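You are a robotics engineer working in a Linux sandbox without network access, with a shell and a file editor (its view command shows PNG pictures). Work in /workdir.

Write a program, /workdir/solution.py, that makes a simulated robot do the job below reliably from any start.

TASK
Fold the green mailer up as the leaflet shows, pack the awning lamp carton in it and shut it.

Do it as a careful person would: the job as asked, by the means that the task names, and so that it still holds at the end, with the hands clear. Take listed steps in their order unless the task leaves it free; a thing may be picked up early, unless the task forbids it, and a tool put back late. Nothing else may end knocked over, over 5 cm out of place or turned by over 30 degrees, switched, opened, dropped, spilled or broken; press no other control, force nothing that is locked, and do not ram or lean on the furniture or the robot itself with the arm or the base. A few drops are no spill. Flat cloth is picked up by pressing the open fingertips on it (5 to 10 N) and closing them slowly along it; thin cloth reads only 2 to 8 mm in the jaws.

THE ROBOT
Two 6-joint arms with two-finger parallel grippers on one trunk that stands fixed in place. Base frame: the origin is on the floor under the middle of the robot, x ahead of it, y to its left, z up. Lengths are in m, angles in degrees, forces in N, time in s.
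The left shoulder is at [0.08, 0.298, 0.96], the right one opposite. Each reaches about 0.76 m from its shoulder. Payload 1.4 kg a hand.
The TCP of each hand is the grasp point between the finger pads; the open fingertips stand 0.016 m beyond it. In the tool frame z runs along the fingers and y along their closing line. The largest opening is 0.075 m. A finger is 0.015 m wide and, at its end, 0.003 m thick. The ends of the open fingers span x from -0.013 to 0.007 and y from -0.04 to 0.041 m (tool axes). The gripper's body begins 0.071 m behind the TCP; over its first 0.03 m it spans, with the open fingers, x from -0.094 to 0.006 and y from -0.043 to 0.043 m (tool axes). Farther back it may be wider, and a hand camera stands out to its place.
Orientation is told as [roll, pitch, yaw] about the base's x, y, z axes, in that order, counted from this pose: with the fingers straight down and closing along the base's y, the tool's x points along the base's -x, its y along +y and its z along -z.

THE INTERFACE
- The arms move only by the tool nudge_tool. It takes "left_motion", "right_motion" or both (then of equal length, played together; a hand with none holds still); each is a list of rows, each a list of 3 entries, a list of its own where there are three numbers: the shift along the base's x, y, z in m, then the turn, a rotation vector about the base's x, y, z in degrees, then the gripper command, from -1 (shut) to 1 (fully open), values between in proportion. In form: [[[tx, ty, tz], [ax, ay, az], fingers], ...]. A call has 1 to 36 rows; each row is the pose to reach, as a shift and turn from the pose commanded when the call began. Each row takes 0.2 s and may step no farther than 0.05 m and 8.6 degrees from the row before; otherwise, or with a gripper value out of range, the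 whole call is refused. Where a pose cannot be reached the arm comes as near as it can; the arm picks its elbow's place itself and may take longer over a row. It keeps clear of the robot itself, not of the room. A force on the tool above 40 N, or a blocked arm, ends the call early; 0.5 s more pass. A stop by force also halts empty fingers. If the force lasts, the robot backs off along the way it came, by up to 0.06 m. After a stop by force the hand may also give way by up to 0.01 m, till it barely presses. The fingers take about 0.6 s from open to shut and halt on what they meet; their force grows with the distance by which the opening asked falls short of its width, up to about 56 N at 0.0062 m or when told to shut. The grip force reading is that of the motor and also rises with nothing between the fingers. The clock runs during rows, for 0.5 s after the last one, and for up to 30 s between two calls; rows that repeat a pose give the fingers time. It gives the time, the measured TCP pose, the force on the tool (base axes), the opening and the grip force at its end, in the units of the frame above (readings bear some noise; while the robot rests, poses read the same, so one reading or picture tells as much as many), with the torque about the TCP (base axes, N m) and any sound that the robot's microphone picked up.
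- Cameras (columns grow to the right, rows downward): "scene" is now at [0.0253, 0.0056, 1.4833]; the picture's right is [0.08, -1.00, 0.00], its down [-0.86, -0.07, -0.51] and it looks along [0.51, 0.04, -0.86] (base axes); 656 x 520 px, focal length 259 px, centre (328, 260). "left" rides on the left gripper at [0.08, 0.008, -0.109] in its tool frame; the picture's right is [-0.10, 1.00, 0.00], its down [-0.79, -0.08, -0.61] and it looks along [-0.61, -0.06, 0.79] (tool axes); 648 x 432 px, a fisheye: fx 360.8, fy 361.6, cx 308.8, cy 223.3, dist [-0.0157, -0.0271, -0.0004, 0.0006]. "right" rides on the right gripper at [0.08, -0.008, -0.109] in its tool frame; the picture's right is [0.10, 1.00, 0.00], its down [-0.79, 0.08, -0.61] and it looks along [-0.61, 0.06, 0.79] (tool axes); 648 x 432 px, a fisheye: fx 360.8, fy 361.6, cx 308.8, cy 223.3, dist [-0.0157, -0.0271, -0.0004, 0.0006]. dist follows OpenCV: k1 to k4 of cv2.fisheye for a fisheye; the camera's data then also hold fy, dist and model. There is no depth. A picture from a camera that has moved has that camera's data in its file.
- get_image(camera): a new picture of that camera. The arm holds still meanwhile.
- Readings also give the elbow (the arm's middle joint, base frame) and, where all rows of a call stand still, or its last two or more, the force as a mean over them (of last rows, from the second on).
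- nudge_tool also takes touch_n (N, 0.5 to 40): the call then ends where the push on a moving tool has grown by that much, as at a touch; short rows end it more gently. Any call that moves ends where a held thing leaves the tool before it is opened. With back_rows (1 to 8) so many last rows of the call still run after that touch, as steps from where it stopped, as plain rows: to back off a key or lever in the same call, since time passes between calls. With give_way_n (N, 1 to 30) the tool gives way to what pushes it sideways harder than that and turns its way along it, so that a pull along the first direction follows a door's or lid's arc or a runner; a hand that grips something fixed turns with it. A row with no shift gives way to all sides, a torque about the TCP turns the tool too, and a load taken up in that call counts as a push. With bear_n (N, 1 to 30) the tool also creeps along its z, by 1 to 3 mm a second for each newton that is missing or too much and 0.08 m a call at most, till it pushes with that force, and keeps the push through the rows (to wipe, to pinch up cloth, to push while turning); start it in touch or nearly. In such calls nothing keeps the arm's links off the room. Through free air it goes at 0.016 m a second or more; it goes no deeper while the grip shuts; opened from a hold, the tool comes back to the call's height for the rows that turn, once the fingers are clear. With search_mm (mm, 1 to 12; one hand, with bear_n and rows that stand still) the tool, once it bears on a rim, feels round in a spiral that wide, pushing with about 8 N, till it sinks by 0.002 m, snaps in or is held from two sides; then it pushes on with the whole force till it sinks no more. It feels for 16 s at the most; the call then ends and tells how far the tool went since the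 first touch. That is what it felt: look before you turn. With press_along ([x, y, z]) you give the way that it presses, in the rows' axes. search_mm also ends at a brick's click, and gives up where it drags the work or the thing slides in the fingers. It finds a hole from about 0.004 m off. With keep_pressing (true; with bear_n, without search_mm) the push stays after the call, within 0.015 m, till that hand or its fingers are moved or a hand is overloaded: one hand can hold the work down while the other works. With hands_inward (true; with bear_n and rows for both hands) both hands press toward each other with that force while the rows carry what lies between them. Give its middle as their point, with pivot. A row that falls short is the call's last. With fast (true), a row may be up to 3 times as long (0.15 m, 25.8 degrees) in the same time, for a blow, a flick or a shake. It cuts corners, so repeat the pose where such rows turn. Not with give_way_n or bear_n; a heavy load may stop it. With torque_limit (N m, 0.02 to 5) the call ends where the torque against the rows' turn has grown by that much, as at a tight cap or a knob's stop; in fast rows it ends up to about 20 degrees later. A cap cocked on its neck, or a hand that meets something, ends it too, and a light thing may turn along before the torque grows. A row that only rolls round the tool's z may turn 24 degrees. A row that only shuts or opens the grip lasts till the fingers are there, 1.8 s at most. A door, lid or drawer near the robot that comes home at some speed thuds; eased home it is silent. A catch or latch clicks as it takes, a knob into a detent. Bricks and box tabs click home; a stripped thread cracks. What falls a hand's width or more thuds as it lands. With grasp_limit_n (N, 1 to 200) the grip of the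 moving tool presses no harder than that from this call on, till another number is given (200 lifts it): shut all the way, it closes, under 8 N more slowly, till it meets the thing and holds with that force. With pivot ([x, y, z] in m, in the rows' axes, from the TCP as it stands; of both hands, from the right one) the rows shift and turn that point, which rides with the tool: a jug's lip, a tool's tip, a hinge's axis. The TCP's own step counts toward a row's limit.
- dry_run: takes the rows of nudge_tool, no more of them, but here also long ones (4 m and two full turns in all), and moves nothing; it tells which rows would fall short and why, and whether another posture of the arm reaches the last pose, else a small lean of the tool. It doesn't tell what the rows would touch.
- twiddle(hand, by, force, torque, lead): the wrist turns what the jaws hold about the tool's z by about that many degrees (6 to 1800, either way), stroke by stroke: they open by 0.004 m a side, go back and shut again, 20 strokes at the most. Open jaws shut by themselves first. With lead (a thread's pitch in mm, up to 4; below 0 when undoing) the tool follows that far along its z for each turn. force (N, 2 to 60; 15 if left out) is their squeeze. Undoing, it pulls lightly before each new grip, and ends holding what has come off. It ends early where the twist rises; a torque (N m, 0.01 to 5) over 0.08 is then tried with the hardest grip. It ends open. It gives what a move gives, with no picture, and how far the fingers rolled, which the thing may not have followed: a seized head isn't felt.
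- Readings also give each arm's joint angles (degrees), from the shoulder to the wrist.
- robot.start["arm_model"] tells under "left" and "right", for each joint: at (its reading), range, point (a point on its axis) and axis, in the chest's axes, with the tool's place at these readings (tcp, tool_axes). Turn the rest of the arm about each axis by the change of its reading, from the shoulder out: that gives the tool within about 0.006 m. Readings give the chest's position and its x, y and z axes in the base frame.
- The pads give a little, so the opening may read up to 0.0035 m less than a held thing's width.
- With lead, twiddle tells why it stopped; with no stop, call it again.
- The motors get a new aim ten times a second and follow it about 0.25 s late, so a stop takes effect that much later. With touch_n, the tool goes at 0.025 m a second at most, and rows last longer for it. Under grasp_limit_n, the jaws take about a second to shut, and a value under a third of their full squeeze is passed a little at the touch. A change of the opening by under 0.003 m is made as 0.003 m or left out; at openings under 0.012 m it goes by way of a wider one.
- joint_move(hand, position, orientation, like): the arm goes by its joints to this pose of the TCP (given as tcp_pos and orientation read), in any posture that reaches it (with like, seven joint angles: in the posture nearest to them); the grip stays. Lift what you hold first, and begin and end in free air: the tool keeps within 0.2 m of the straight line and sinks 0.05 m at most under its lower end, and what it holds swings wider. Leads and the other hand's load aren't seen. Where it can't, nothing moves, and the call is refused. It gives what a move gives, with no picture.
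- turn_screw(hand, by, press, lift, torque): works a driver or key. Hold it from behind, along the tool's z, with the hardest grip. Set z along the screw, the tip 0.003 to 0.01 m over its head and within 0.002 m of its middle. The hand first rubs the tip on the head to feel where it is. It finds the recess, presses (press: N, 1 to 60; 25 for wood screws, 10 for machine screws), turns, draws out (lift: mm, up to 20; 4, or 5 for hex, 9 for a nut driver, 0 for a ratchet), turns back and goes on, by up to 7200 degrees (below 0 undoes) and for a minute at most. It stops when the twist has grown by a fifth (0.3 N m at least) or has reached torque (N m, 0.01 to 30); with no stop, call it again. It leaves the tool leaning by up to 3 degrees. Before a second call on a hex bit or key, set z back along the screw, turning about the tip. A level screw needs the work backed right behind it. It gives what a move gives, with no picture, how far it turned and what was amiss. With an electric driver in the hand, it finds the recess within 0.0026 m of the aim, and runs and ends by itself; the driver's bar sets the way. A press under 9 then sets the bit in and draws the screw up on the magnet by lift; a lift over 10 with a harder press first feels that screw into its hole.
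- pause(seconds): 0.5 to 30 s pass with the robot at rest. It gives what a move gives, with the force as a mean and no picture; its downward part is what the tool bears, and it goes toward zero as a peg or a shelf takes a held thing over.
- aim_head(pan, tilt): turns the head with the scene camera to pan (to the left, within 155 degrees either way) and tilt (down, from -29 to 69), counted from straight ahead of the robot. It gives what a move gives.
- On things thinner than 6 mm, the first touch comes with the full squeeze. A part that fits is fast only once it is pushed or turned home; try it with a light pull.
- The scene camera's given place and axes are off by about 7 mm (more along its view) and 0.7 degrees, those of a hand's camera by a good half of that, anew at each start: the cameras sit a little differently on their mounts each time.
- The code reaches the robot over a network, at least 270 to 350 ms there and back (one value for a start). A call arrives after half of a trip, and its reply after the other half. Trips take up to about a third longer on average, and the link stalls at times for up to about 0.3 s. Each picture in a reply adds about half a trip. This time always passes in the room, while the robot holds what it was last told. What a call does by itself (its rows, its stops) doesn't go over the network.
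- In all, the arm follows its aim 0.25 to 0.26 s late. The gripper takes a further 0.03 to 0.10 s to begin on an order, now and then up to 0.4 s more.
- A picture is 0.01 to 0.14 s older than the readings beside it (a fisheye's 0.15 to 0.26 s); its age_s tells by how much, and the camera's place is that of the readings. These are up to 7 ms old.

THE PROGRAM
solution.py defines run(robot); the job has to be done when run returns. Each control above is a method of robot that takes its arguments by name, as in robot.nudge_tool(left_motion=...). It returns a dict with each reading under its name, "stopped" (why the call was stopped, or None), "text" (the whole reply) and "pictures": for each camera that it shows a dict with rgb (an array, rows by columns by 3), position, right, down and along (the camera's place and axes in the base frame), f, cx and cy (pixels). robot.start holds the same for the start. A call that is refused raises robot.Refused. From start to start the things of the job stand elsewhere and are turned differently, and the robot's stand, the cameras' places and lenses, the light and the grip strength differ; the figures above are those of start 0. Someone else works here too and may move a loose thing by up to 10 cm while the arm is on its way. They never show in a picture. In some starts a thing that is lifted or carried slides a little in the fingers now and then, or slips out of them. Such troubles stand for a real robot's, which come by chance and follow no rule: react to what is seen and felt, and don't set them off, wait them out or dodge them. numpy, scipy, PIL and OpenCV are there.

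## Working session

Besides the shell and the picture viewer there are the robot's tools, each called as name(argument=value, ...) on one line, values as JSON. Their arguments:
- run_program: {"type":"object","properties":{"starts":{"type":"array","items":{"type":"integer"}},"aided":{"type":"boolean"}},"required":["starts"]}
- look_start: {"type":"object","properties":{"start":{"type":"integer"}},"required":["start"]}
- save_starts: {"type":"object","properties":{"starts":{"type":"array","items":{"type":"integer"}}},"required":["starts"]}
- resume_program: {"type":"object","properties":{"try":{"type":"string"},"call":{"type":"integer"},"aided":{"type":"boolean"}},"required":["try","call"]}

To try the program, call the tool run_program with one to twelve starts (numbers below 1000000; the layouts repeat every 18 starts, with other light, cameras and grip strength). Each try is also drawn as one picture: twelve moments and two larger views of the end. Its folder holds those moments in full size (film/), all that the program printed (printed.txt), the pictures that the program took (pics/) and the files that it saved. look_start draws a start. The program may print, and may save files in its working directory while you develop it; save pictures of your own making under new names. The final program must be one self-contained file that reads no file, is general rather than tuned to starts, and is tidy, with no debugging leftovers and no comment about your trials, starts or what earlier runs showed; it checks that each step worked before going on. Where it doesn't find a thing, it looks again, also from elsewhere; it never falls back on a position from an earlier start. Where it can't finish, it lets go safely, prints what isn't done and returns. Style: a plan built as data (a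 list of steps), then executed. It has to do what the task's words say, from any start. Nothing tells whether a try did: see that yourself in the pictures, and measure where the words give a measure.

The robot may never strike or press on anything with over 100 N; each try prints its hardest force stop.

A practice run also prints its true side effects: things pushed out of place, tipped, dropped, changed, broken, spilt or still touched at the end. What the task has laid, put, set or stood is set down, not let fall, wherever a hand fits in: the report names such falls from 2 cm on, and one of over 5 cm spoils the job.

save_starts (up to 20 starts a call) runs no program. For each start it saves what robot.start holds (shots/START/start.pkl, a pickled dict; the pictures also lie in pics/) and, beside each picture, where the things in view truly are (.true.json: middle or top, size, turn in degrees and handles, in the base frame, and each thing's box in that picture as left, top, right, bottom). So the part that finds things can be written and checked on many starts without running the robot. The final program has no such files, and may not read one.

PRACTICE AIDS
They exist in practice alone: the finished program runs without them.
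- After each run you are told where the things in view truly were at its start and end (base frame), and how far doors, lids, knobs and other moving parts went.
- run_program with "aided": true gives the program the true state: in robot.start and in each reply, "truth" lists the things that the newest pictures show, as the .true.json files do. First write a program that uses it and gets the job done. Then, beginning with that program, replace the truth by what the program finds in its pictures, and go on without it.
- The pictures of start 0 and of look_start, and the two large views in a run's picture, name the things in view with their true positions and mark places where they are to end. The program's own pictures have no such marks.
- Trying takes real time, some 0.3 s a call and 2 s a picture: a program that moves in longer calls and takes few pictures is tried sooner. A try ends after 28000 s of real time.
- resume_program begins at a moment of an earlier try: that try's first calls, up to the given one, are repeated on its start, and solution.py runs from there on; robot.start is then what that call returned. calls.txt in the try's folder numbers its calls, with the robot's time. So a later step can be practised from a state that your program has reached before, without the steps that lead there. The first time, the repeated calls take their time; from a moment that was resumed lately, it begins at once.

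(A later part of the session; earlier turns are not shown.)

```bash
cd /workdir; cat src/motion.py src/job.py src/route.py
```

```text
OPEN, TIP = 0.075, 0.0155
FAST, STEADY, GENTLE = 0.047, 0.015, 0.004
JOINT_FRICTION = np.radians([0.4, 0.88, 0.95, 1.05, 0.95, 1.0])
JOINT_STIFFNESS = vec(75, 75, 75, 13, 13, 10)


class Way:
    """A point on a hand's way: the tool's pose, the opening, the force and moment with which the fingertips push,
    and the longest row by which it is approached."""

    def __init__(self, T, opening, push=(0, 0, 0), twist=(0, 0, 0), pace=FAST):
        self.T, self.opening, self.push, self.twist, self.pace = T, opening, vec(*push), vec(*twist), pace

    def carried(self, M):
        return self.but(T=M @ self.T, push=M[:3, :3] @ self.push, twist=M[:3, :3] @ self.twist)

    def but(self, shift=(0, 0, 0), **changes):
        return Way(**{**vars(self), "T": pose(p=shift) @ self.T, **changes})

    def toward(self, other, t):
        opening = other.opening and (1 - t) * self.opening + t * other.opening
        return Way(blend(self.T, other.T, t), opening, (1 - t) * self.push + t * other.push, (1 - t) * self.twist + t * other.twist)


def way(tip, R, opening, finger=None, **more):
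    """The fingertips' middle at `tip`, or the inner edge of the end of the finger that lies toward `finger`."""
    across = 0 if finger is None else np.sign(R[:, 1] @ finger) * opening / 2
    return Way(pose(R, tip - R @ vec(0, across, TIP)), opening, **more)


def leaning(toward, degrees, camera):
    """Tool axes with the wrist leaning from the vertical toward a level direction."""
    a = np.radians(degrees)
    return aim(-np.sin(a) * unit(toward) - np.cos(a) * UP, camera)


def about(point, axis, degrees):
    R = turn(unit(axis) * np.radians(degrees))
    return pose(R, point - R @ point)


def steps(a, b, size):
    return np.linspace(a, b, int(np.ceil(abs(b - a) / size)) + 1)[1:]


def along(w, distance):
    return w.but(shift=distance * w.T[:3, 2])


def slack(w):
    return w.but(push=(0, 0, 0), twist=(0, 0, 0))


def parts(pairs, length, degrees):
    """Into how many parts the moves between pairs of poses must be cut to be that short."""
    return max(int(max(d / length, np.degrees(a) / degrees)) + 1 for d, a in (gap(A, B) for A, B in pairs))


# A commanded pose and opening, and by how much the joints are commanded beyond where they are wanted.
Row = namedtuple("Row", "T opening bias")


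class Arm:
    """One arm: what it was told, what it reads, and how its true joint angles differ from those."""

    def __init__(self, side, reply):
        self.side, self.out = side, MIRROR[side] * RIGHT
        self.offset, self.holding, self.load = np.zeros(6), None, None
        self.note(reply)
        self.asked = self.opening
        self.restart()

    def note(self, reply):
        self.reading, self.opening = read_pose(reply, self.side), reply[self.side + "_opening"]
        self.joints = solve(self.side, self.reading)[0]

    def restart(self):
        """After a stop the commanded pose is the measured one."""
        self.command, self.want, self.aim, self.adrift = self.reading, self.joints, self.joints, False
        self.lead, self.push, self.twist = np.zeros(6), np.zeros(3), np.zeros(3)

    def catch_up(self, bias):
        """Infers from the readings what the arm is commanded to."""
        self.want, self.push, self.twist, self.aim = self.joints, np.zeros(3), np.zeros(3), self.joints + bias
        self.command = forward(self.side, self.aim)

    def measured(self):
        return forward(self.side, self.joints + self.offset)

    def wanted(self):
        return Way(forward(self.side, self.want + self.offset), self.asked, self.push, self.twist)

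    def keep_holding(self):
        self.holding = self.want, self.push, self.twist

    def row_for(self, goal):
        """What to command so that the soft joints, against their friction, bring the tool to the goal."""
        q = np.clip(solve(self.side, goal.T)[0] - self.offset, JOINT_LOW, JOINT_HIGH)
        self.lead = np.clip(self.lead + (q - self.want) / np.radians(0.25), -1, 1)
        self.want, self.asked, self.push, self.twist = q, goal.opening, goal.push, goal.twist
        self.aim = np.clip(q + JOINT_FRICTION * self.lead + self.strain(q, goal), JOINT_LOW, JOINT_HIGH)
        return Row(forward(self.side, self.aim), goal.opening, self.aim - q)

    def strain(self, q, goal):
        """How far the joints yield under the push of a way."""
        wrench = np.r_[goal.push, goal.twist + np.cross(TIP * goal.T[:3, 2], goal.push)]
        return jacobian(self.side, q).T @ wrench / JOINT_STIFFNESS if wrench.any() else 0.0


class Rig:
    """The robot's two arms, and the clicks that it has heard."""

    def __init__(self, robot):
        self.robot, self.reply, self.clicks = robot, robot.start, 0
        self.arms = {side: Arm(side, robot.start) for side in SIDES}

    def note(self, reply):
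        self.clicks += str(reply.get("heard")).count("click")
        if "left_opening" in reply:
            self.reply = reply
            for arm in self.arms.values():
                arm.note(reply)
        return reply

    def other(self, arm):
        return self.arms["left" if arm.side == "right" else "right"]

    def pause(self, seconds):
        self.note(self.robot.pause(seconds=seconds))

    def renew_holds(self, busy):
        """A hand that holds the work down loses its push when either arm is stopped."""
        for arm in self.arms.values():
            if arm not in busy and arm.holding and not arm.push.any():
                want, push, twist = arm.holding
                T = forward(arm.side, want + arm.offset)
                self.send(self.in_reach([{arm: arm.row_for(Way(T, arm.asked, t * push, t * twist))} for t in (0.3, 0.6, 0.85, 1)]))

    def move(self, ways, grip=None):
        """Takes each arm through its list of ways, given in the base frame; tells whether it got through."""
        self.renew_holds(ways)
        paths, rows = [[arm.wanted(), *path] for arm, path in ways.items()], []
        for k in range(len(paths[0]) - 1):
            n = parts([(path[k].T, path[k + 1].T) for path in paths], min(path[k + 1].pace for path in paths), 8)
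            rows += [{arm: arm.row_for(path[k].toward(path[k + 1], (i + 1) / n)) for arm, path in zip(ways, paths)} for i in range(n)]
        for _ in range(len(rows) // 30 + 5):
            rows = self.in_reach(rows)
            self.send(rows[:36], grip)
            rows = self.still_to_do(rows)
            if not rows:
                return rows is not None
        for arm in ways:
            arm.catch_up(arm.lead * JOINT_FRICTION)
        return False

    @staticmethod
    def in_reach(rows):
        """The rows with others put between them where they lie too far apart."""
        fine, last = [], {arm: arm.command for arm in rows[0]}
        for row in rows:
            n = parts([(last[arm], r.T) for arm, r in row.items()], 0.049, 8.4)
            fine += [{arm: r._replace(T=blend(last[arm], r.T, (i + 1) / n)) for arm, r in row.items()} for i in range(n)]
            last = {arm: r.T for arm, r in row.items()}
        return fine

    def send(self, rows, grip=None):
        motions = {"grasp_limit_n": grip} if grip else {}
        for arm in rows[0]:
            C, arm.command = arm.command, rows[-1][arm].T
            motions[arm.side + "_motion"] = [
                [(T[:3, 3] - C[:3, 3]).tolist(), np.degrees(rotvec(T[:3, :3] @ C[:3, :3].T)).tolist(),
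                 float(np.clip(2 * opening / OPEN - 1, -1, 1))] for T, opening, _ in (row[arm] for row in rows)]
        if self.note(self.robot.nudge_tool(**motions))["stopped"]:
            for arm in self.arms.values():
                arm.command = arm.reading
                if arm not in rows[0]:
                    arm.restart()

    def still_to_do(self, rows):
        """The rows that are left after a call, or None where it has ended too badly to go on.
        It is harmless if card slips from jaws that are not meant to grip it, or if a row falls a little short."""
        stopped, text = self.reply["stopped"], self.reply["text"]
        slipped = re.search(r"row (\d+) \((\w+) hand\): the held thing left", stopped or "")
        short = re.search(r"(\w+) hand out of reach.*?row (\d+).*short by ([\d.]+) m and ([\d.]+) deg", text)
        if slipped and self.arms[slipped[2]] in rows[0] and rows[int(slipped[1]) - 1][self.arms[slipped[2]]].opening > 0.004:
            self.renew_holds(rows[0])
            return rows[int(slipped[1]) - 1:]
        if stopped:
            for arm in rows[0]:
                arm.restart()
            return None
        if not short:
            return rows[36:]
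        row = rows[int(short[2]) - 1]
        for arm, r in row.items():
            arm.adrift |= arm.side == short[1]
            arm.command = forward(arm.side, arm.joints + r.bias) if arm.side == short[1] else r.T
        if float(short[3]) < 0.012 and float(short[4]) < 7:
            return rows[int(short[2]):]
        for arm, r in row.items():
            arm.catch_up(r.bias)
        return None


class Failed(Exception):
    """A step has not done what it should."""


def expect(holds, otherwise):
    if not holds:
        raise Failed(otherwise)


class Job(Rig):
    """The robot with what it believes: the poses of the mailer (`box`) and the carton, and the creases' angles.
    Ways are given in the mailer's frame."""

    def __init__(self, robot):
        super().__init__(robot)
        self.mounts = {side: fit_mount(View(robot.start["pictures"][side]), side, arm.opening) for side, arm in self.arms.items()}
        self.belief, self.angle, self.table, self.places, self.attempt = Belief(), {}, None, [], 0
        self.put(MAILER_AT, place_at(0.35, 0, -90))

    def recall(self):
        self.box, self.carton = self.belief.mailer(), self.belief.carton()
        self.angle.update(self.belief.angles())
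        for arm in self.arms.values():
            arm.offset = self.belief.offset(arm.side)

    def put(self, at, T, spread=0.01):
        self.belief.put(at, T, spread)
        self.recall()

    def bend(self, angles, spread=10):
        for name, angle in angles.items():
            self.belief.bend(name, angle, spread)
        self.recall()

    def fix(self, angles):
        for name, angle in angles.items():
            self.belief.fix(name, angle)
        self.recall()

    def view(self, side=None):
        """A new picture from a hand, or from the head."""
        picture = self.note(self.robot.get_image(camera=side or "scene"))["pictures"][side or "scene"]
        if side:
            self.belief.repose(side, self.arms[side].joints)
        view = View(picture, side, self.arms[side].joints, self.mounts[side]) if side else View(picture)
        self.belief.set_camera(view)
        return view

    def look(self, *arms):
        """Brings the belief up to date with the head's camera and some hands'; tells whether the things are where they were."""
        views = [self.view(), *(self.view(arm.side) for arm in arms)]
        moved = self.find_again(views[0], MAILER_AT, MAILER, fold(self.angle), self.box, 30e-4)
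        if self.belief.carton_on_table:
            moved |= self.find_again(views[0], CARTON_AT, CARTON, CARTON_FACES, self.carton, 6e-4)
        self.belief.loosen()
        self.belief.scan(views)
        for view in views:
            self.belief.absorb(view)
        self.recall()
        return not moved

    def find_again(self, view, at, shape, faces, T, least):
        """Searches for a thing if more than some area of its colour shows where it is not believed to be."""
        evidence = self.table.evidence(view, shape)
        showing = ndimage.binary_opening(evidence > 0.7, np.ones((2, 2)))

        def stray(T):
            return np.sum(showing * (1 - grown(shadow(view.T[:3, 3], shape, carried(T, faces)), 0.012))) * CELL ** 2

        found = search(view, evidence, shape, faces, T, 90)[0] if stray(T) > least else T
        moved = stray(found) < stray(T) - 0.7 * least
        if moved:
            self.put(at, found)
        return moved

    def now(self, arm):
        return arm.wanted().carried(inverse(self.box))

    def measured(self, arm):
        return inverse(self.box) @ arm.measured()

    def tries(self, arm, *ways, step=FAST, grip=None):
        """Takes a hand through some ways; tells whether it got through."""
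        return self.move({arm: [w.but(pace=min(w.pace, step)).carried(self.box) for w in ways]}, grip)

    def go(self, arm, *ways, **how):
        expect(self.tries(arm, *ways, **how), f"the {arm.side} hand was stopped")


def postures_of(job, arm, w):
    """The joint angles that an arm truly has at a way, and those that it is told."""
    q = solve(arm.side, job.box @ w.T)[0]
    return q, q - arm.offset + arm.strain(q, w.carried(job.box))


def room(job, arm, w, placed=None, whole=False, partner=None):
    """How much room an arm has at a way: to its joints' limits, the robot's body, the other arm and the things."""
    other, turning = job.other(arm), solve(arm.side, job.box @ w.T)[1]
    q, told = postures_of(job, arm, w)
    centres, as_told = balls(arm.side, q, w.opening), balls(arm.side, told, w.opening)
    theirs = postures_of(job, other, partner) if partner else (other.joints + other.offset, other.aim)
    radius = BALL_RADIUS - (0 if whole else WORKING)
    found = [0.15 * min(turning, (told - JOINT_LOW).min(), (JOINT_HIGH - told).min(), 1.35 - abs(q[4])),
             0.05 * (min(q[2], told[2]) + np.pi / 2 - FOREARM_BEND - 0.25),
             body_clearance(arm.side, as_told), (centres[:, 2] - radius - TABLE).min(),
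             *[arm_clearance(a, balls(other.side, b, (partner or other).opening)) for a, b in zip((centres, as_told), theirs)]]
    if job.table:
        found.append((job.table.from_leaflet(centres) - BALL_RADIUS).min())
    if job.belief.carton_on_table:
        found.append((box_clearance(job.carton, CARTON_SIZE, centres) - radius).min() + 0.008)
    if placed:
        found.append((MAILER.clearance(placed, apply(inverse(job.box), centres)) - radius).min())
    if placed and arm.load is not None:
        found.append(min(MAILER.clearance(placed, apply(w.T, arm.load)).min() + 0.005, apply(w.T, arm.load)[:, 2].min()))
    return min(found)


def best_of(options, rooms_of, need=0.012):
    """The first option that leaves room enough everywhere, else the one that leaves most."""
    best, most = None, -np.inf
    for option in options:
        least = np.inf
        for free in rooms_of(option):
            least = min(least, free)
            if least <= most:
                break
        if least > most:
            best, most = option, least
        if most >= need:
            break
    if most < 0.003: trace('option', len(options), round(most, 3))
    return best


def first_with_room(job, arm, options, make, need=0.012):
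    """`make` gives an option's ways, each with the crease angles that have changed by then."""
    return best_of(options, lambda o: (room(job, arm, w, fold({**job.angle, **angles})) for w, angles in make(o)), need)


def by_joints(job, arm, a, b):
    """Ways from one way to another with the tool's place going straight and the wrist's joints turning evenly."""
    qa, qb = (solve(arm.side, job.box @ w.T)[0] for w in (a, b))
    count = int(max(gap(a.T, b.T)[0] / 0.045, np.abs(qb - qa).max() / 0.135)) + 1
    return [Way(pose(job.box[:3, :3].T @ forward(arm.side, qa + t * (qb - qa))[:3, :3], a.toward(b, t).T[:3, 3]),
                a.toward(b, t).opening) for t in np.arange(1, count + 1) / count]


def travel(job, arm, goal):
    """Takes the hand through free air, by the shortest of some detours that keeps it clear of everything."""
    if goal.opening < arm.opening - 0.01 and arm.load is None:
        job.go(arm, slack(job.now(arm)).but(opening=goal.opening), grip=200)
    here, placed = slack(job.now(arm)), fold(job.angle)

    def lifted(w, height, shift):
        return w.but(shift=UP * max(0, height - w.T[2, 3]) + shift)

    shifts = [vec(0, 0, 0), -0.05 * AWAY, 0.07 * arm.out - 0.03 * AWAY, 0.04 * AWAY]
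    routes = [[here, lifted(here, h, a), lifted(goal, h, b), goal] for h in (0.08, 0.12, 0.16, 0.2, 0.25) for a in shifts for b in shifts]
    routes.sort(key=lambda r: sum(gap(a.T, b.T)[0] for a, b in zip(r, r[1:])))
    direct = by_joints(job, arm, here, goal)
    for offset in sorted(np.random.default_rng(0).normal(0, 0.09, (120, 3)), key=np.linalg.norm):
        between = lifted(direct[len(direct) // 2], 0.1, vec(*offset[:2], abs(offset[2])))
        routes.append([here, lifted(here, 0.08, 0), between, lifted(goal, 0.08, 0), goal])
    ends = [(w.T[:3, 3], room(job, arm, w, placed, True)) for w in (here, goal)]
    best, most = None, -np.inf
    for route in routes:
        path, spare = [w for a, b in zip(route, route[1:]) for w in by_joints(job, arm, a, b)], 0.0
        for w in path:
            need = min([0.025] + [free - 0.002 + 0.15 * np.linalg.norm(w.T[:3, 3] - p) for p, free in ends])
            spare = min(spare, room(job, arm, w, placed, True) - need)
            if spare <= most:
                break
        if spare > most:
            best, most = path, spare
        if most > -0.001:
            break
    if most < -0.003: trace('travel spare', round(most, 3), [round(f, 3) for _, f in ends])
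    job.go(arm, *best)
    if arm.adrift:
        arm.catch_up(arm.lead * JOINT_FRICTION)
        arm.adrift = False


def arrive(job, arm, goal):
    """Travels to where a piece of work begins, and looks at it from there."""
    travel(job, arm, goal)
    expect(job.look(arm), "something has been moved")


def park(job, arm):
    R = leaning(vec(-1, 0, 0), 0, vec(-1, 0, 0))
    travel(job, arm, way(vec(0.23, -0.52 * MIRROR[arm.side], 0.94), R, OPEN).carried(inverse(job.box)))


def let_go(job, arm):
    """Lifts a hand that has pressed the mailer down."""
    arm.holding, here = None, job.now(arm)
    free = slack(here)
    tops = [free.but(shift=h * UP + d * (arm.out - AWAY)) for h in (0.12, 0.09, 0.06) for d in (0, 0.02)]
    job.go(arm, here.but(push=0.5 * here.push), free, free.but(shift=0.03 * UP), first_with_room(job, arm, tops, lambda w: [(w, {})]))


def unpinch(job, arm):
    arm.holding, held = None, job.now(arm)
    here = slack(held).but(T=job.measured(arm))
    loose = here.but(opening=0.03)
    job.go(arm, held.toward(here, 0.5), here.but(push=-UP), loose, loose, along(loose, -0.06).but(shift=0.02 * UP), grip=200)
    trace('let go')


def stand_by(job, arm):
    """Takes a hand aside, out of the other's way."""
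    if arm.holding:
        let_go(job, arm)
    R = leaning(arm.out - AWAY, 25, 0.3 * arm.out - AWAY)
    places = [way(0.24 * arm.out + v * AWAY + 0.15 * UP, R, OPEN) for v in (-0.04, 0, 0.04, 0.08, 0.14)]
    travel(job, arm, first_with_room(job, arm, places, lambda w: [(w, {})], 0.025))


def withdraw(job, arm):
    """Lets go of whatever a hand may have, and draws it back along its fingers."""
    arm.holding = None
    here = slack(job.now(arm)).but(T=job.measured(arm))
    loose = here.but(opening=min(OPEN, arm.opening + 0.02) if arm.opening > 0.001 else 0)
    backs = [along(loose, -d).but(shift=h * UP) for d, h in ((0.05, 0.02), (0.03, 0.04), (0.01, 0.05), (0, 0))]
    job.tries(arm, here, loose, loose, first_with_room(job, arm, backs, lambda w: [(w, {})], 0.004), step=0.015, grip=200)


def give(job, arm, w, direction):
    """How far the soft joints let the tool yield for each newton from a direction."""
    J = jacobian(arm.side, solve(arm.side, job.box @ w.T)[0])[:3]
    return np.linalg.norm((J / JOINT_STIFFNESS) @ J.T @ job.box[:3, :3] @ direction)
```

```bash
cd /workdir; cat src/hands.py src/lid.py
```

```text
def holding(job, arm, spot, posture, force, against=(0, 0, 0)):
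    """Shut fingers that press on the floor, no harder than the joints bear.
    A posture is the wrist's bearing (from the robot's side outward), its lean, and the camera's bearing."""
    toward, camera = (np.sin(a) * arm.out - np.cos(a) * AWAY for a in np.radians((posture[0], posture[2])))
    w = way(spot + 0.004 * UP, leaning(toward, posture[1], camera), 0, push=vec(*against) - UP)
    strain = arm.strain(solve(arm.side, job.box @ w.T)[0], w.carried(job.box))
    return w.but(push=w.push * min(force, 0.15 / np.abs(strain).max()))


def bear_down(job, arm, w, pace=0.025):
    """Lands and presses; the height at which the hand has come to rest tells how far to command it."""
    job.go(arm, slack(w).but(shift=0.016 * UP, pace=pace), slack(w).but(pace=GENTLE),
           *[w.but(push=f * w.push * UP) for f in (0.05, 0.15, 0.3, 0.45, 0.6)])
    for shares in ((0.7, 0.8, 0.9), (1,)):
        w = w.but(shift=(job.measured(arm) - w.T)[:3, 3] * UP)
        job.go(arm, *[w.but(push=f * w.push) for f in shares])
    arm.keep_holding()
    trace('holds')


def hold_down(job, arm, options, later):
    """Presses the floor down in the first of some ways that keeps clear of where the panels get to later."""
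    w = first_with_room(job, arm, options, lambda w: [(w, later), (slack(w).but(shift=0.08 * UP), {})])
    arrive(job, arm, slack(w).but(shift=0.075 * UP))
    bear_down(job, arm, w)


def hold_blank(job, arm, u, v):
    postures = [(side, lean, side) for lean in (25, 35, 45) for side in (90, 70, 50, 30)]
    hold_down(job, arm, [holding(job, arm, u * arm.out + v * AWAY, posture, 14) for posture in postures], {})


def hold_box(job, arm, later):
    postures = [(side, lean, side + camera) for lean in (28, 22) for side in (25, 50, 70) for camera in (-30, 0, 30)]
    hold_down(job, arm, [holding(job, arm, 0.015 * arm.out + v * AWAY, p, 16) for v in (-0.018, -0.01, -0.002) for p in postures], later)


def slip_under(under, aside):
    """Ways by which shut fingers come down beside a raised edge and slide under it along the table."""
    low = under.but(shift=-0.002 * UP)
    return [under.but(shift=0.018 * aside + 0.015 * UP, pace=STEADY), low.but(shift=0.015 * aside, pace=GENTLE),
            low.but(shift=0.015 * aside, push=-1.5 * UP), low.but(push=-UP - aside, pace=0.005)]


def pinch(job, arm, grasp, low=False):
    """Takes a panel between the jaws, where `grasp` tells; one that lies low is scooped up."""
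    opening = 0.056 if low else 0.036
    around = grasp().but(opening=opening)
    aside = unit(-around.T[:3, 2] * (1, 1, 0)) if low else -around.T[:3, 2]
    arrive(job, arm, around.but(shift=0.03 * aside + 0.04 * UP if low else 0.07 * aside))
    around = grasp().but(opening=opening)
    if low:
        lowest = around.T[2, 3] + TIP * around.T[2, 2] - 0.03 * abs(around.T[2, 1]) - 0.007 * abs(around.T[2, 0])
        around = around.but(shift=(0.002 - lowest) * UP)
        job.go(arm, *slip_under(around, aside))
    else:
        job.go(arm, along(around, -0.04), around, step=0.02)
    job.go(arm, *[around.but(opening=0)] * 3, grip=200)
    trace('pinched')
    expect(0.0005 < arm.opening < 0.015, "the jaws have missed the card")


def shift_to(job, arm, goal):
    """Draws the mailer to a place by what the hand has pinched."""
    for _ in range(3):
        if close_to(job.box, goal, 0.008, 2):
            break
        got_there = job.tries(arm, job.now(arm).carried(inverse(job.box) @ goal), step=0.02)
        job.put(MAILER_AT, goal if got_there else job.box, 0.012)
        expect(got_there and arm.opening > 0.0005, "the mailer has slipped from the jaws")
        job.look(arm)
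        trace('dragged')


# Where a flat panel is started: a point on its crease, the way to its end, and its length.
STARTS = {**{f"{side} inner": (s * INNER_U * RIGHT, s * RIGHT, 0.061) for side, s in MIRROR.items()},
          **{f"{side} back ear": (vec(s * EAR_U, 0.093, 0), s * RIGHT, 0.0624) for side, s in MIRROR.items()}}


def pry(job, arm, name):
    """Starts a flat panel: one finger holds its root down, the other lifts its end by friction."""
    root, out, length = STARTS[name]
    level = 3.0

    def at(z, lean, push=(0, 0, 0), opening=OPEN, inward=0.0, option=None):
        a = np.radians(slant if option is None else option)
        inner_tip = root + (length + 0.006 - OPEN + inward) * out + (z + 0.006 * np.sin(a)) * UP
        return way(inner_tip, leaning(out, lean, -AWAY) @ ry(-a), opening, -out, push=push)

    def tilted(leans, inward):
        return [at(CARD + 0.0025 * np.sin(np.radians(max(0, -a))), a, press, length, inward).but(opening=0) for a in leans]

    tilt, slant = first_with_room(job, arm, [(tilt, slant) for tilt in (38, 33) for slant in range(0, 41, 4)], lambda o: [
        (at(z, lean, -f * UP, option=o[1]), {}) for z, lean, f in ((0.06, level, 0), (0, level, 0), (0, level, 11), (0, -o[0], 11), (0.04, -o[0], 0))])
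    arrive(job, arm, at(0.05, level))
    job.go(arm, at(0.022, level), step=0.02)
    expect(job.look(arm), "something has been moved")
    job.bend({name: 13}, 7)
    force = min(11, *(0.054 / give(job, arm, at(0, a), UP) for a in (level, -tilt)))
    press, grip = -force * UP, round(0.42 * force, 1)
    for _ in range(2):
        if job.tries(arm, at(0.009, level), *[at(CARD, level, t * press) for t in (0, 0.2, 0.45, 0.7, 1, 1)], step=0.0035):
            break
    trace('landed')
    if job.attempt % 2:
        caught = job.tries(arm, *tilted([*np.arange(level, -2, -0.4), -2.8, -4], 0.003), grip=grip)
    else:
        job.go(arm, *[at(CARD, a, press, length - 0.003, 0.003) for a in (1.2, 1.2, 0.6, 0.6)], grip=200)
        caught = job.tries(arm, *tilted([0, -1.5, -4], 0.005), grip=grip)
    trace('caught', round(force, 1), tilt, slant)
    if caught and arm.opening > 0.6 * length:
        job.tries(arm, *tilted(np.linspace(-4, -tilt, 11), 0.004), grip=grip)
    trace('tilted')
    here = job.now(arm).but(opening=OPEN)
    here = here.but(shift=(OPEN - arm.opening + 0.004) / 2 * np.sign(here.T[:3, 1] @ out) * here.T[:3, 1])
    job.go(arm, here.but(push=0.5 * here.push * UP), *[slack(here).but(shift=h * UP) for h in (0.005, 0.04)], at(0.07, -10), grip=200)


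def drag(job, arm, name, goal):
    """Scoops a started panel up and draws the blank to a place by it."""
    root, out, length = STARTS[name]
    before = job.angle[name]

    def at(angle, slant):
        M = fold({**job.angle, name: angle})[name]
        return way(apply(M, root + (length - 0.024) * out + CARD / 2 * UP), M[:3, :3] @ aim(-out, -AWAY) @ ry(-np.radians(slant)), 0.056)

    expect(before > 5, f"the {name} lies flat")
    angle, slant = first_with_room(job, arm, [(angle, slant) for slant in range(0, 41, 5) for angle in (45, 52, 60)], lambda o: [
        (at(*o).but(shift=h * UP).carried(M), {}) for h in (0, 0.04) for M in (np.eye(4), inverse(job.box) @ goal)])
    pinch(job, arm, lambda: at(angle, slant), True)
    job.bend({name: angle - 5}, 10)
    shift_to(job, arm, goal)
    job.bend({name: max(before, rest_after(angle - 3))}, 7)
    here = slack(job.now(arm)).but(opening=0.05)
    job.go(arm, here, here.but(shift=0.025 * out + 0.015 * UP), here.but(shift=0.03 * out + 0.04 * UP))


def pinch_front(job, arm, angle):
    """Pinches the front wall and turns it to an angle."""

    def at(option, angle, opening=0.0):
        u, slant, camera = option[0], np.radians(option[1]), option[2] * arm.out
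        M = fold({"front": angle})["front"]
        R = M[:3, :3] @ aim(np.cos(slant) * AWAY - np.sin(slant) * arm.out, camera)
        return way(apply(M, u * arm.out + vec(0, 0.023 - LID_V, CARD / 2)), R, opening)

    def rooms_of(o):
        yield from (room(job, arm, along(at(o, job.angle["front"], 0.036), d), fold(job.angle)) for d in (0, -0.07))
        yield room(job, arm, at(o, angle).but(push=-5 * UP))

    option = best_of([(u, slant, camera) for slant in (32, 24, 40, 16) for u in (0.05, 0.035) for camera in (-1, 1)], rooms_of)
    pinch(job, arm, lambda: at(option, job.angle["front"]))
    return at(option, angle)


def hold_front(job, arm):
    """Holds the front wall a little short of upright, and presses it on the table."""
    held = pinch_front(job, arm, 80)
    job.go(arm, *[held.but(push=-f * UP) for f in (0, 2, 4, 5)])
    arm.keep_holding()
    job.bend({"front": 81}, 1)
    trace('holds')


def release_front(job, arm):
    job.bend({"front": 83}, 4)
    unpinch(job, arm)


def set_front(job, arm):
    """Turns the held front wall upright, so that its ears lie on the floor, and lets it go."""
    held, across = job.now(arm), job.measured(arm)[:3, 1]
    short = 93 - np.degrees(np.arctan2(across[1], across[2])) % 180
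    job.go(arm, *[held.carried(about(*crease("front"), a)) for a in steps(0, np.clip(short, 1, 20), 4)], step=0.01)
    trace('upright', round(short))
    job.bend({"front": 89}, 1)
    unpinch(job, arm)


def take_wall(job, arm):
    """Pinches a doubled side wall."""
    R = leaning(arm.out, 0, -AWAY) @ ry(-np.radians(20))
    pinch(job, arm, lambda: way(0.104 * arm.out + vec(0, -0.012, 0.03), R, 0))


def move_box(job, arm, goal):
    """Draws the finished box to a place by the wall that the hand has, or else by its front wall."""
    if not gripping(arm):
        job.go(arm, pinch_front(job, arm, 90))
    arm.holding = None
    job.go(arm, job.now(arm).but(push=-2 * UP))
    shift_to(job, arm, goal)
    unpinch(job, arm)


def gripping(arm):
    return arm.asked == 0 and arm.opening > 0.0005


def fold_flap(job, arm, to=118):
    """Pinches the tuck flap by its corner and turns it over, while the lid leans back."""
    start = job.angle

    def angles(t, option):
        return {**start, "flap": start["flap"] + t * (to - start["flap"]), "lid": start["lid"] + t * (option[0] - start["lid"])}

    def at(t, option, loaded=True):
        now, slant = angles(t, option), np.radians(option[1])
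        placed, pointing = fold(now), -np.cos(slant) * AWAY - np.sin(slant) * arm.out
        tip = apply(placed["flap"], 0.066 * arm.out + vec(0, 0.292, CARD / 2))
        flap, lid = (loaded * spring(name, now[name], start[name]) for name in ("flap", "lid"))
        push = placed["lid"][:3, 2] * (lid - flap) / (FLAP_V - LID_V)
        return way(tip, placed["flap"][:3, :3] @ aim(pointing, option[2] * np.cross(pointing, UP)), 0, push=push,
                   twist=flap * RIGHT + np.cross((crease("flap", now)[0] - tip) * (0, 1, 1), push))

    options = [(lid, slant, camera) for lid in (-15, -22, -30) for slant in (70, 55, 80) for camera in (-1, 1)]
    option = first_with_room(job, arm, options, lambda o: [
        (along(at(0, o), -0.07).but(opening=0.036), {}), *[(at(t, o), angles(t, o)) for t in (1, 0.5, 0)]], 0.018)
    pinch(job, arm, lambda: at(0, option, False))
    start = dict(job.angle)
    job.bend({"flap": rest_after(to) - 5, "lid": min(start["lid"], option[0] / 2)}, 6)
    job.go(arm, *[at(t, option) for t in steps(0, 1, 0.05)], step=0.015)
    trace('folded', option)
    job.go(arm, *[at(t, option, False) for t in steps(1, (rest_after(to) - start["flap"]) / (to - start["flap"]), 0.06)], step=0.015)
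    unpinch(job, arm)


FINGER_END = np.array([(x, y, 0) for x in (-0.0076, 0.006) for y in (0, 0.0025)])


def fold_wing(job, arm, wait=10):
    """One finger turns a wing from behind; then the other gets behind the lid, and they squeeze the two together."""
    name, start = arm.side + " wing", job.angle

    def angles(angle):
        return {**start, name: angle, "lid": start["lid"] + np.interp(angle, (0, 25, 60, 85, 105), (0, 11, 11, 6, 0))}

    def at(angle, option, loaded=True):
        lean, camera, turned = option
        placed = fold(angles(angle))
        a, behind_lid = np.radians(turned * np.interp(angle, (120, 165), (1, 0))), -placed["lid"][:3, 2]
        down = -placed["lid"][:3, 1]
        level = np.cos(a) * arm.out + np.sin(a) * behind_lid
        R = aim(np.cos(np.radians(lean)) * down - np.sin(np.radians(lean)) * level, camera * down)
        touch = apply(placed[name], (WING_U + np.interp(angle, (0, 90, 140), (0.04, 0.04, 0.034))) * arm.out + 0.205 * AWAY)
        normal = placed[name][:3, 2]
        across = R[:, 1] * np.sign(R[:, 1] @ behind_lid)
        tip = touch - normal * max(0, (FINGER_END * (1, np.sign(R[:, 1] @ -across), 1) @ R.T @ normal).max())
        to_lid = apply(inverse(placed["lid"]), tip)[2] / (across @ behind_lid)
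        opening = np.clip(to_lid + np.interp(angle, (85, 100, 120), (0.03, 0.008, 0)), 0.008, OPEN) if angle > 85 else OPEN
        push = loaded * spring(name, angle, start[name]) / 0.04 * normal
        return way(tip, R, opening, -behind_lid, push=push - (angle > 100) * (push @ behind_lid) * behind_lid)

    options = [(lean, camera, turned) for turned in (15, 8, 0) for lean in (80, 70, 60, 50, 40) for camera in (1, -1)]
    option = first_with_room(job, arm, options, lambda o: [
        (at(start[name], o).but(shift=0.03 * arm.out + 0.012 * AWAY), {}), *[(at(a, o), angles(a)) for a in (170, 130, 90, 45)]])
    arrive(job, arm, at(start[name], option, False).but(shift=0.012 * AWAY + 0.04 * arm.out))
    start = dict(job.angle)
    job.bend({name: 102}, 6)
    job.go(arm, at(start[name], option, False).but(shift=0.012 * AWAY), *[at(a, option) for a in steps(start[name], 100, 8)], step=0.012, grip=25)
    trace('turned', option)
    job.go(arm, *[at(a, option) for a in steps(100, 165, 6)], *[at(170, option, False).but(opening=0)] * 3, step=0.012)
    trace('squeezed')
    expect(0.003 < arm.opening < 0.016, f"the {name} has slipped")
    job.pause(wait)
    free = at(85, option, False)
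    job.go(arm, *[at(a, option, False) for a in steps(170, 85, 12)], free.but(shift=0.03 * arm.out), step=0.015, grip=200)


def close_lid(job, arm, half=45, turned=52, entered=70):
    """One finger presses on the tuck flap and so lowers the lid, while the second keeps it from springing up. The other hand
    backs the box up, and the flap is turned in behind the front wall. At last the lid is pressed home."""
    start, helper = job.angle, job.other(arm)

    def angles(slope):
        rest = start["flap"]
        return {**start, "lid": slope, "flap": np.interp(slope, (min(start["lid"], 14), 15, half, turned), (rest, rest + 8, rest + 12, 116))}

    def axes(lean, option):
        return aim(about(vec(0, 0, 0), RIGHT, lean)[:3, :3] @ -UP - np.tan(np.radians(option[2])) * arm.out, arm.out)

    def at(slope, option, loaded=True):
        now = angles(slope)
        placed = fold(now)
        R = axes(np.clip(slope + now["flap"] / 2 - 90, np.interp(slope, (10, 45), (option[1], 5)), 30), option)
        front = apply(placed["flap"], option[0] * arm.out + (FLAP_V + 0.034) * AWAY)
        span = (0.002 + apply(inverse(placed["lid"]), front)[2]) / abs(R[:, 1] @ placed["lid"][:3, 2])
        levers = [np.cross(RIGHT, front - crease(name, now)[0]) for name in ("lid", "flap")]
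        push = np.linalg.solve([*levers, RIGHT], [spring(name, now[name], start[name]) for name in ("lid", "flap")] + [0])
        return way(front, R, span if slope >= half else at(half, option).opening, -AWAY, push=loaded * push, pace=0.008)

    def pressing(slope, force):
        M = fold(angles(slope))["lid"]
        return way(apply(M, option[0] * arm.out + (FLAP_V - 0.025) * AWAY), axes(np.interp(slope, (entered, 85), (28, 10)), option), 0.06, AWAY, push=force * M[:3, 2], pace=GENTLE)

    def backing(option, posture):
        tip = apply(fold(start)["back"], option[0] * arm.out + posture[2] * helper.out + vec(0, HALF_V + 0.05, -0.006))
        return way(tip, leaning(np.sin(np.radians(posture[0])) * helper.out - np.cos(np.radians(posture[0])) * AWAY, posture[1], helper.out), 0)

    def rooms_of(both):
        yield room(job, helper, backing(*both).but(push=-6 * AWAY), partner=at(turned, both[0]).but(shift=0.012 * AWAY)) - 0.004
        yield from (room(job, helper, backing(*both).but(shift=h * (UP + 0.5 * AWAY)), fold(angles(half)), partner=at(half, both[0])) for h in (0, 0.05))
        yield from (room(job, arm, at(a, both[0]), fold(angles(a))) for a in (start["lid"], entered, turned, 30))

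    option, posture = best_of([((u, lean, slant), (bearing, slope, aside)) for aside in (0.005, 0.014) for u in (-0.02, -0.035) for lean, slant in ((14, 18), (22, 18), (14, 28), (22, 28))
                               for bearing in (120, 110, 130) for slope in (45, 55)], rooms_of)
    arrive(job, arm, at(start["lid"], option, False).but(shift=0.03 * UP, pace=FAST))
    start, stop = dict(job.angle), backing(option, posture)
    job.bend({"lid": half, "flap": start["flap"] + 25}, 10)
    job.go(arm, at(start["lid"], option, False).but(shift=0.008 * UP), *[at(a, option) for a in steps(start["lid"], half, 3)], grip=200)
    trace('lowered', option, posture)
    arrive(job, helper, stop.but(shift=0.05 * UP + 0.025 * AWAY))
    job.bend({"lid": 88, "flap": 90}, 4)
    job.go(helper, stop.but(shift=0.012 * AWAY), stop, step=0.008)
    trace('backs')

    def backed(*ways):
        paths = {arm: ways, helper: [stop.but(push=-max(0, w.push[1] + 0.1 * (w.push[2] - 1.2)) * AWAY) for w in ways]}
        expect(job.move({a: [w.carried(job.box) for w in path] for a, path in paths.items()}), "the lid was stopped")

    backed(*[at(a, option) for a in steps(half, turned, 0.5)])
    trace('turned')
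    backed(*[at(a, option) for a in steps(turned, entered, 1)])
    trace('entered')
    backed(*[pressing(entered + 1, 3)] * 2)
    job.go(arm, *[pressing(a, 4) for a in steps(entered + 1, 90, 2)], pressing(90, 8))
    trace('shut')
    job.go(helper, stop.but(shift=0.012 * AWAY), stop.but(shift=0.06 * UP + 0.025 * AWAY))
    job.pause(30)
    job.go(arm, pressing(90, 0), pressing(90, 0).but(shift=0.06 * UP, pace=FAST))
```

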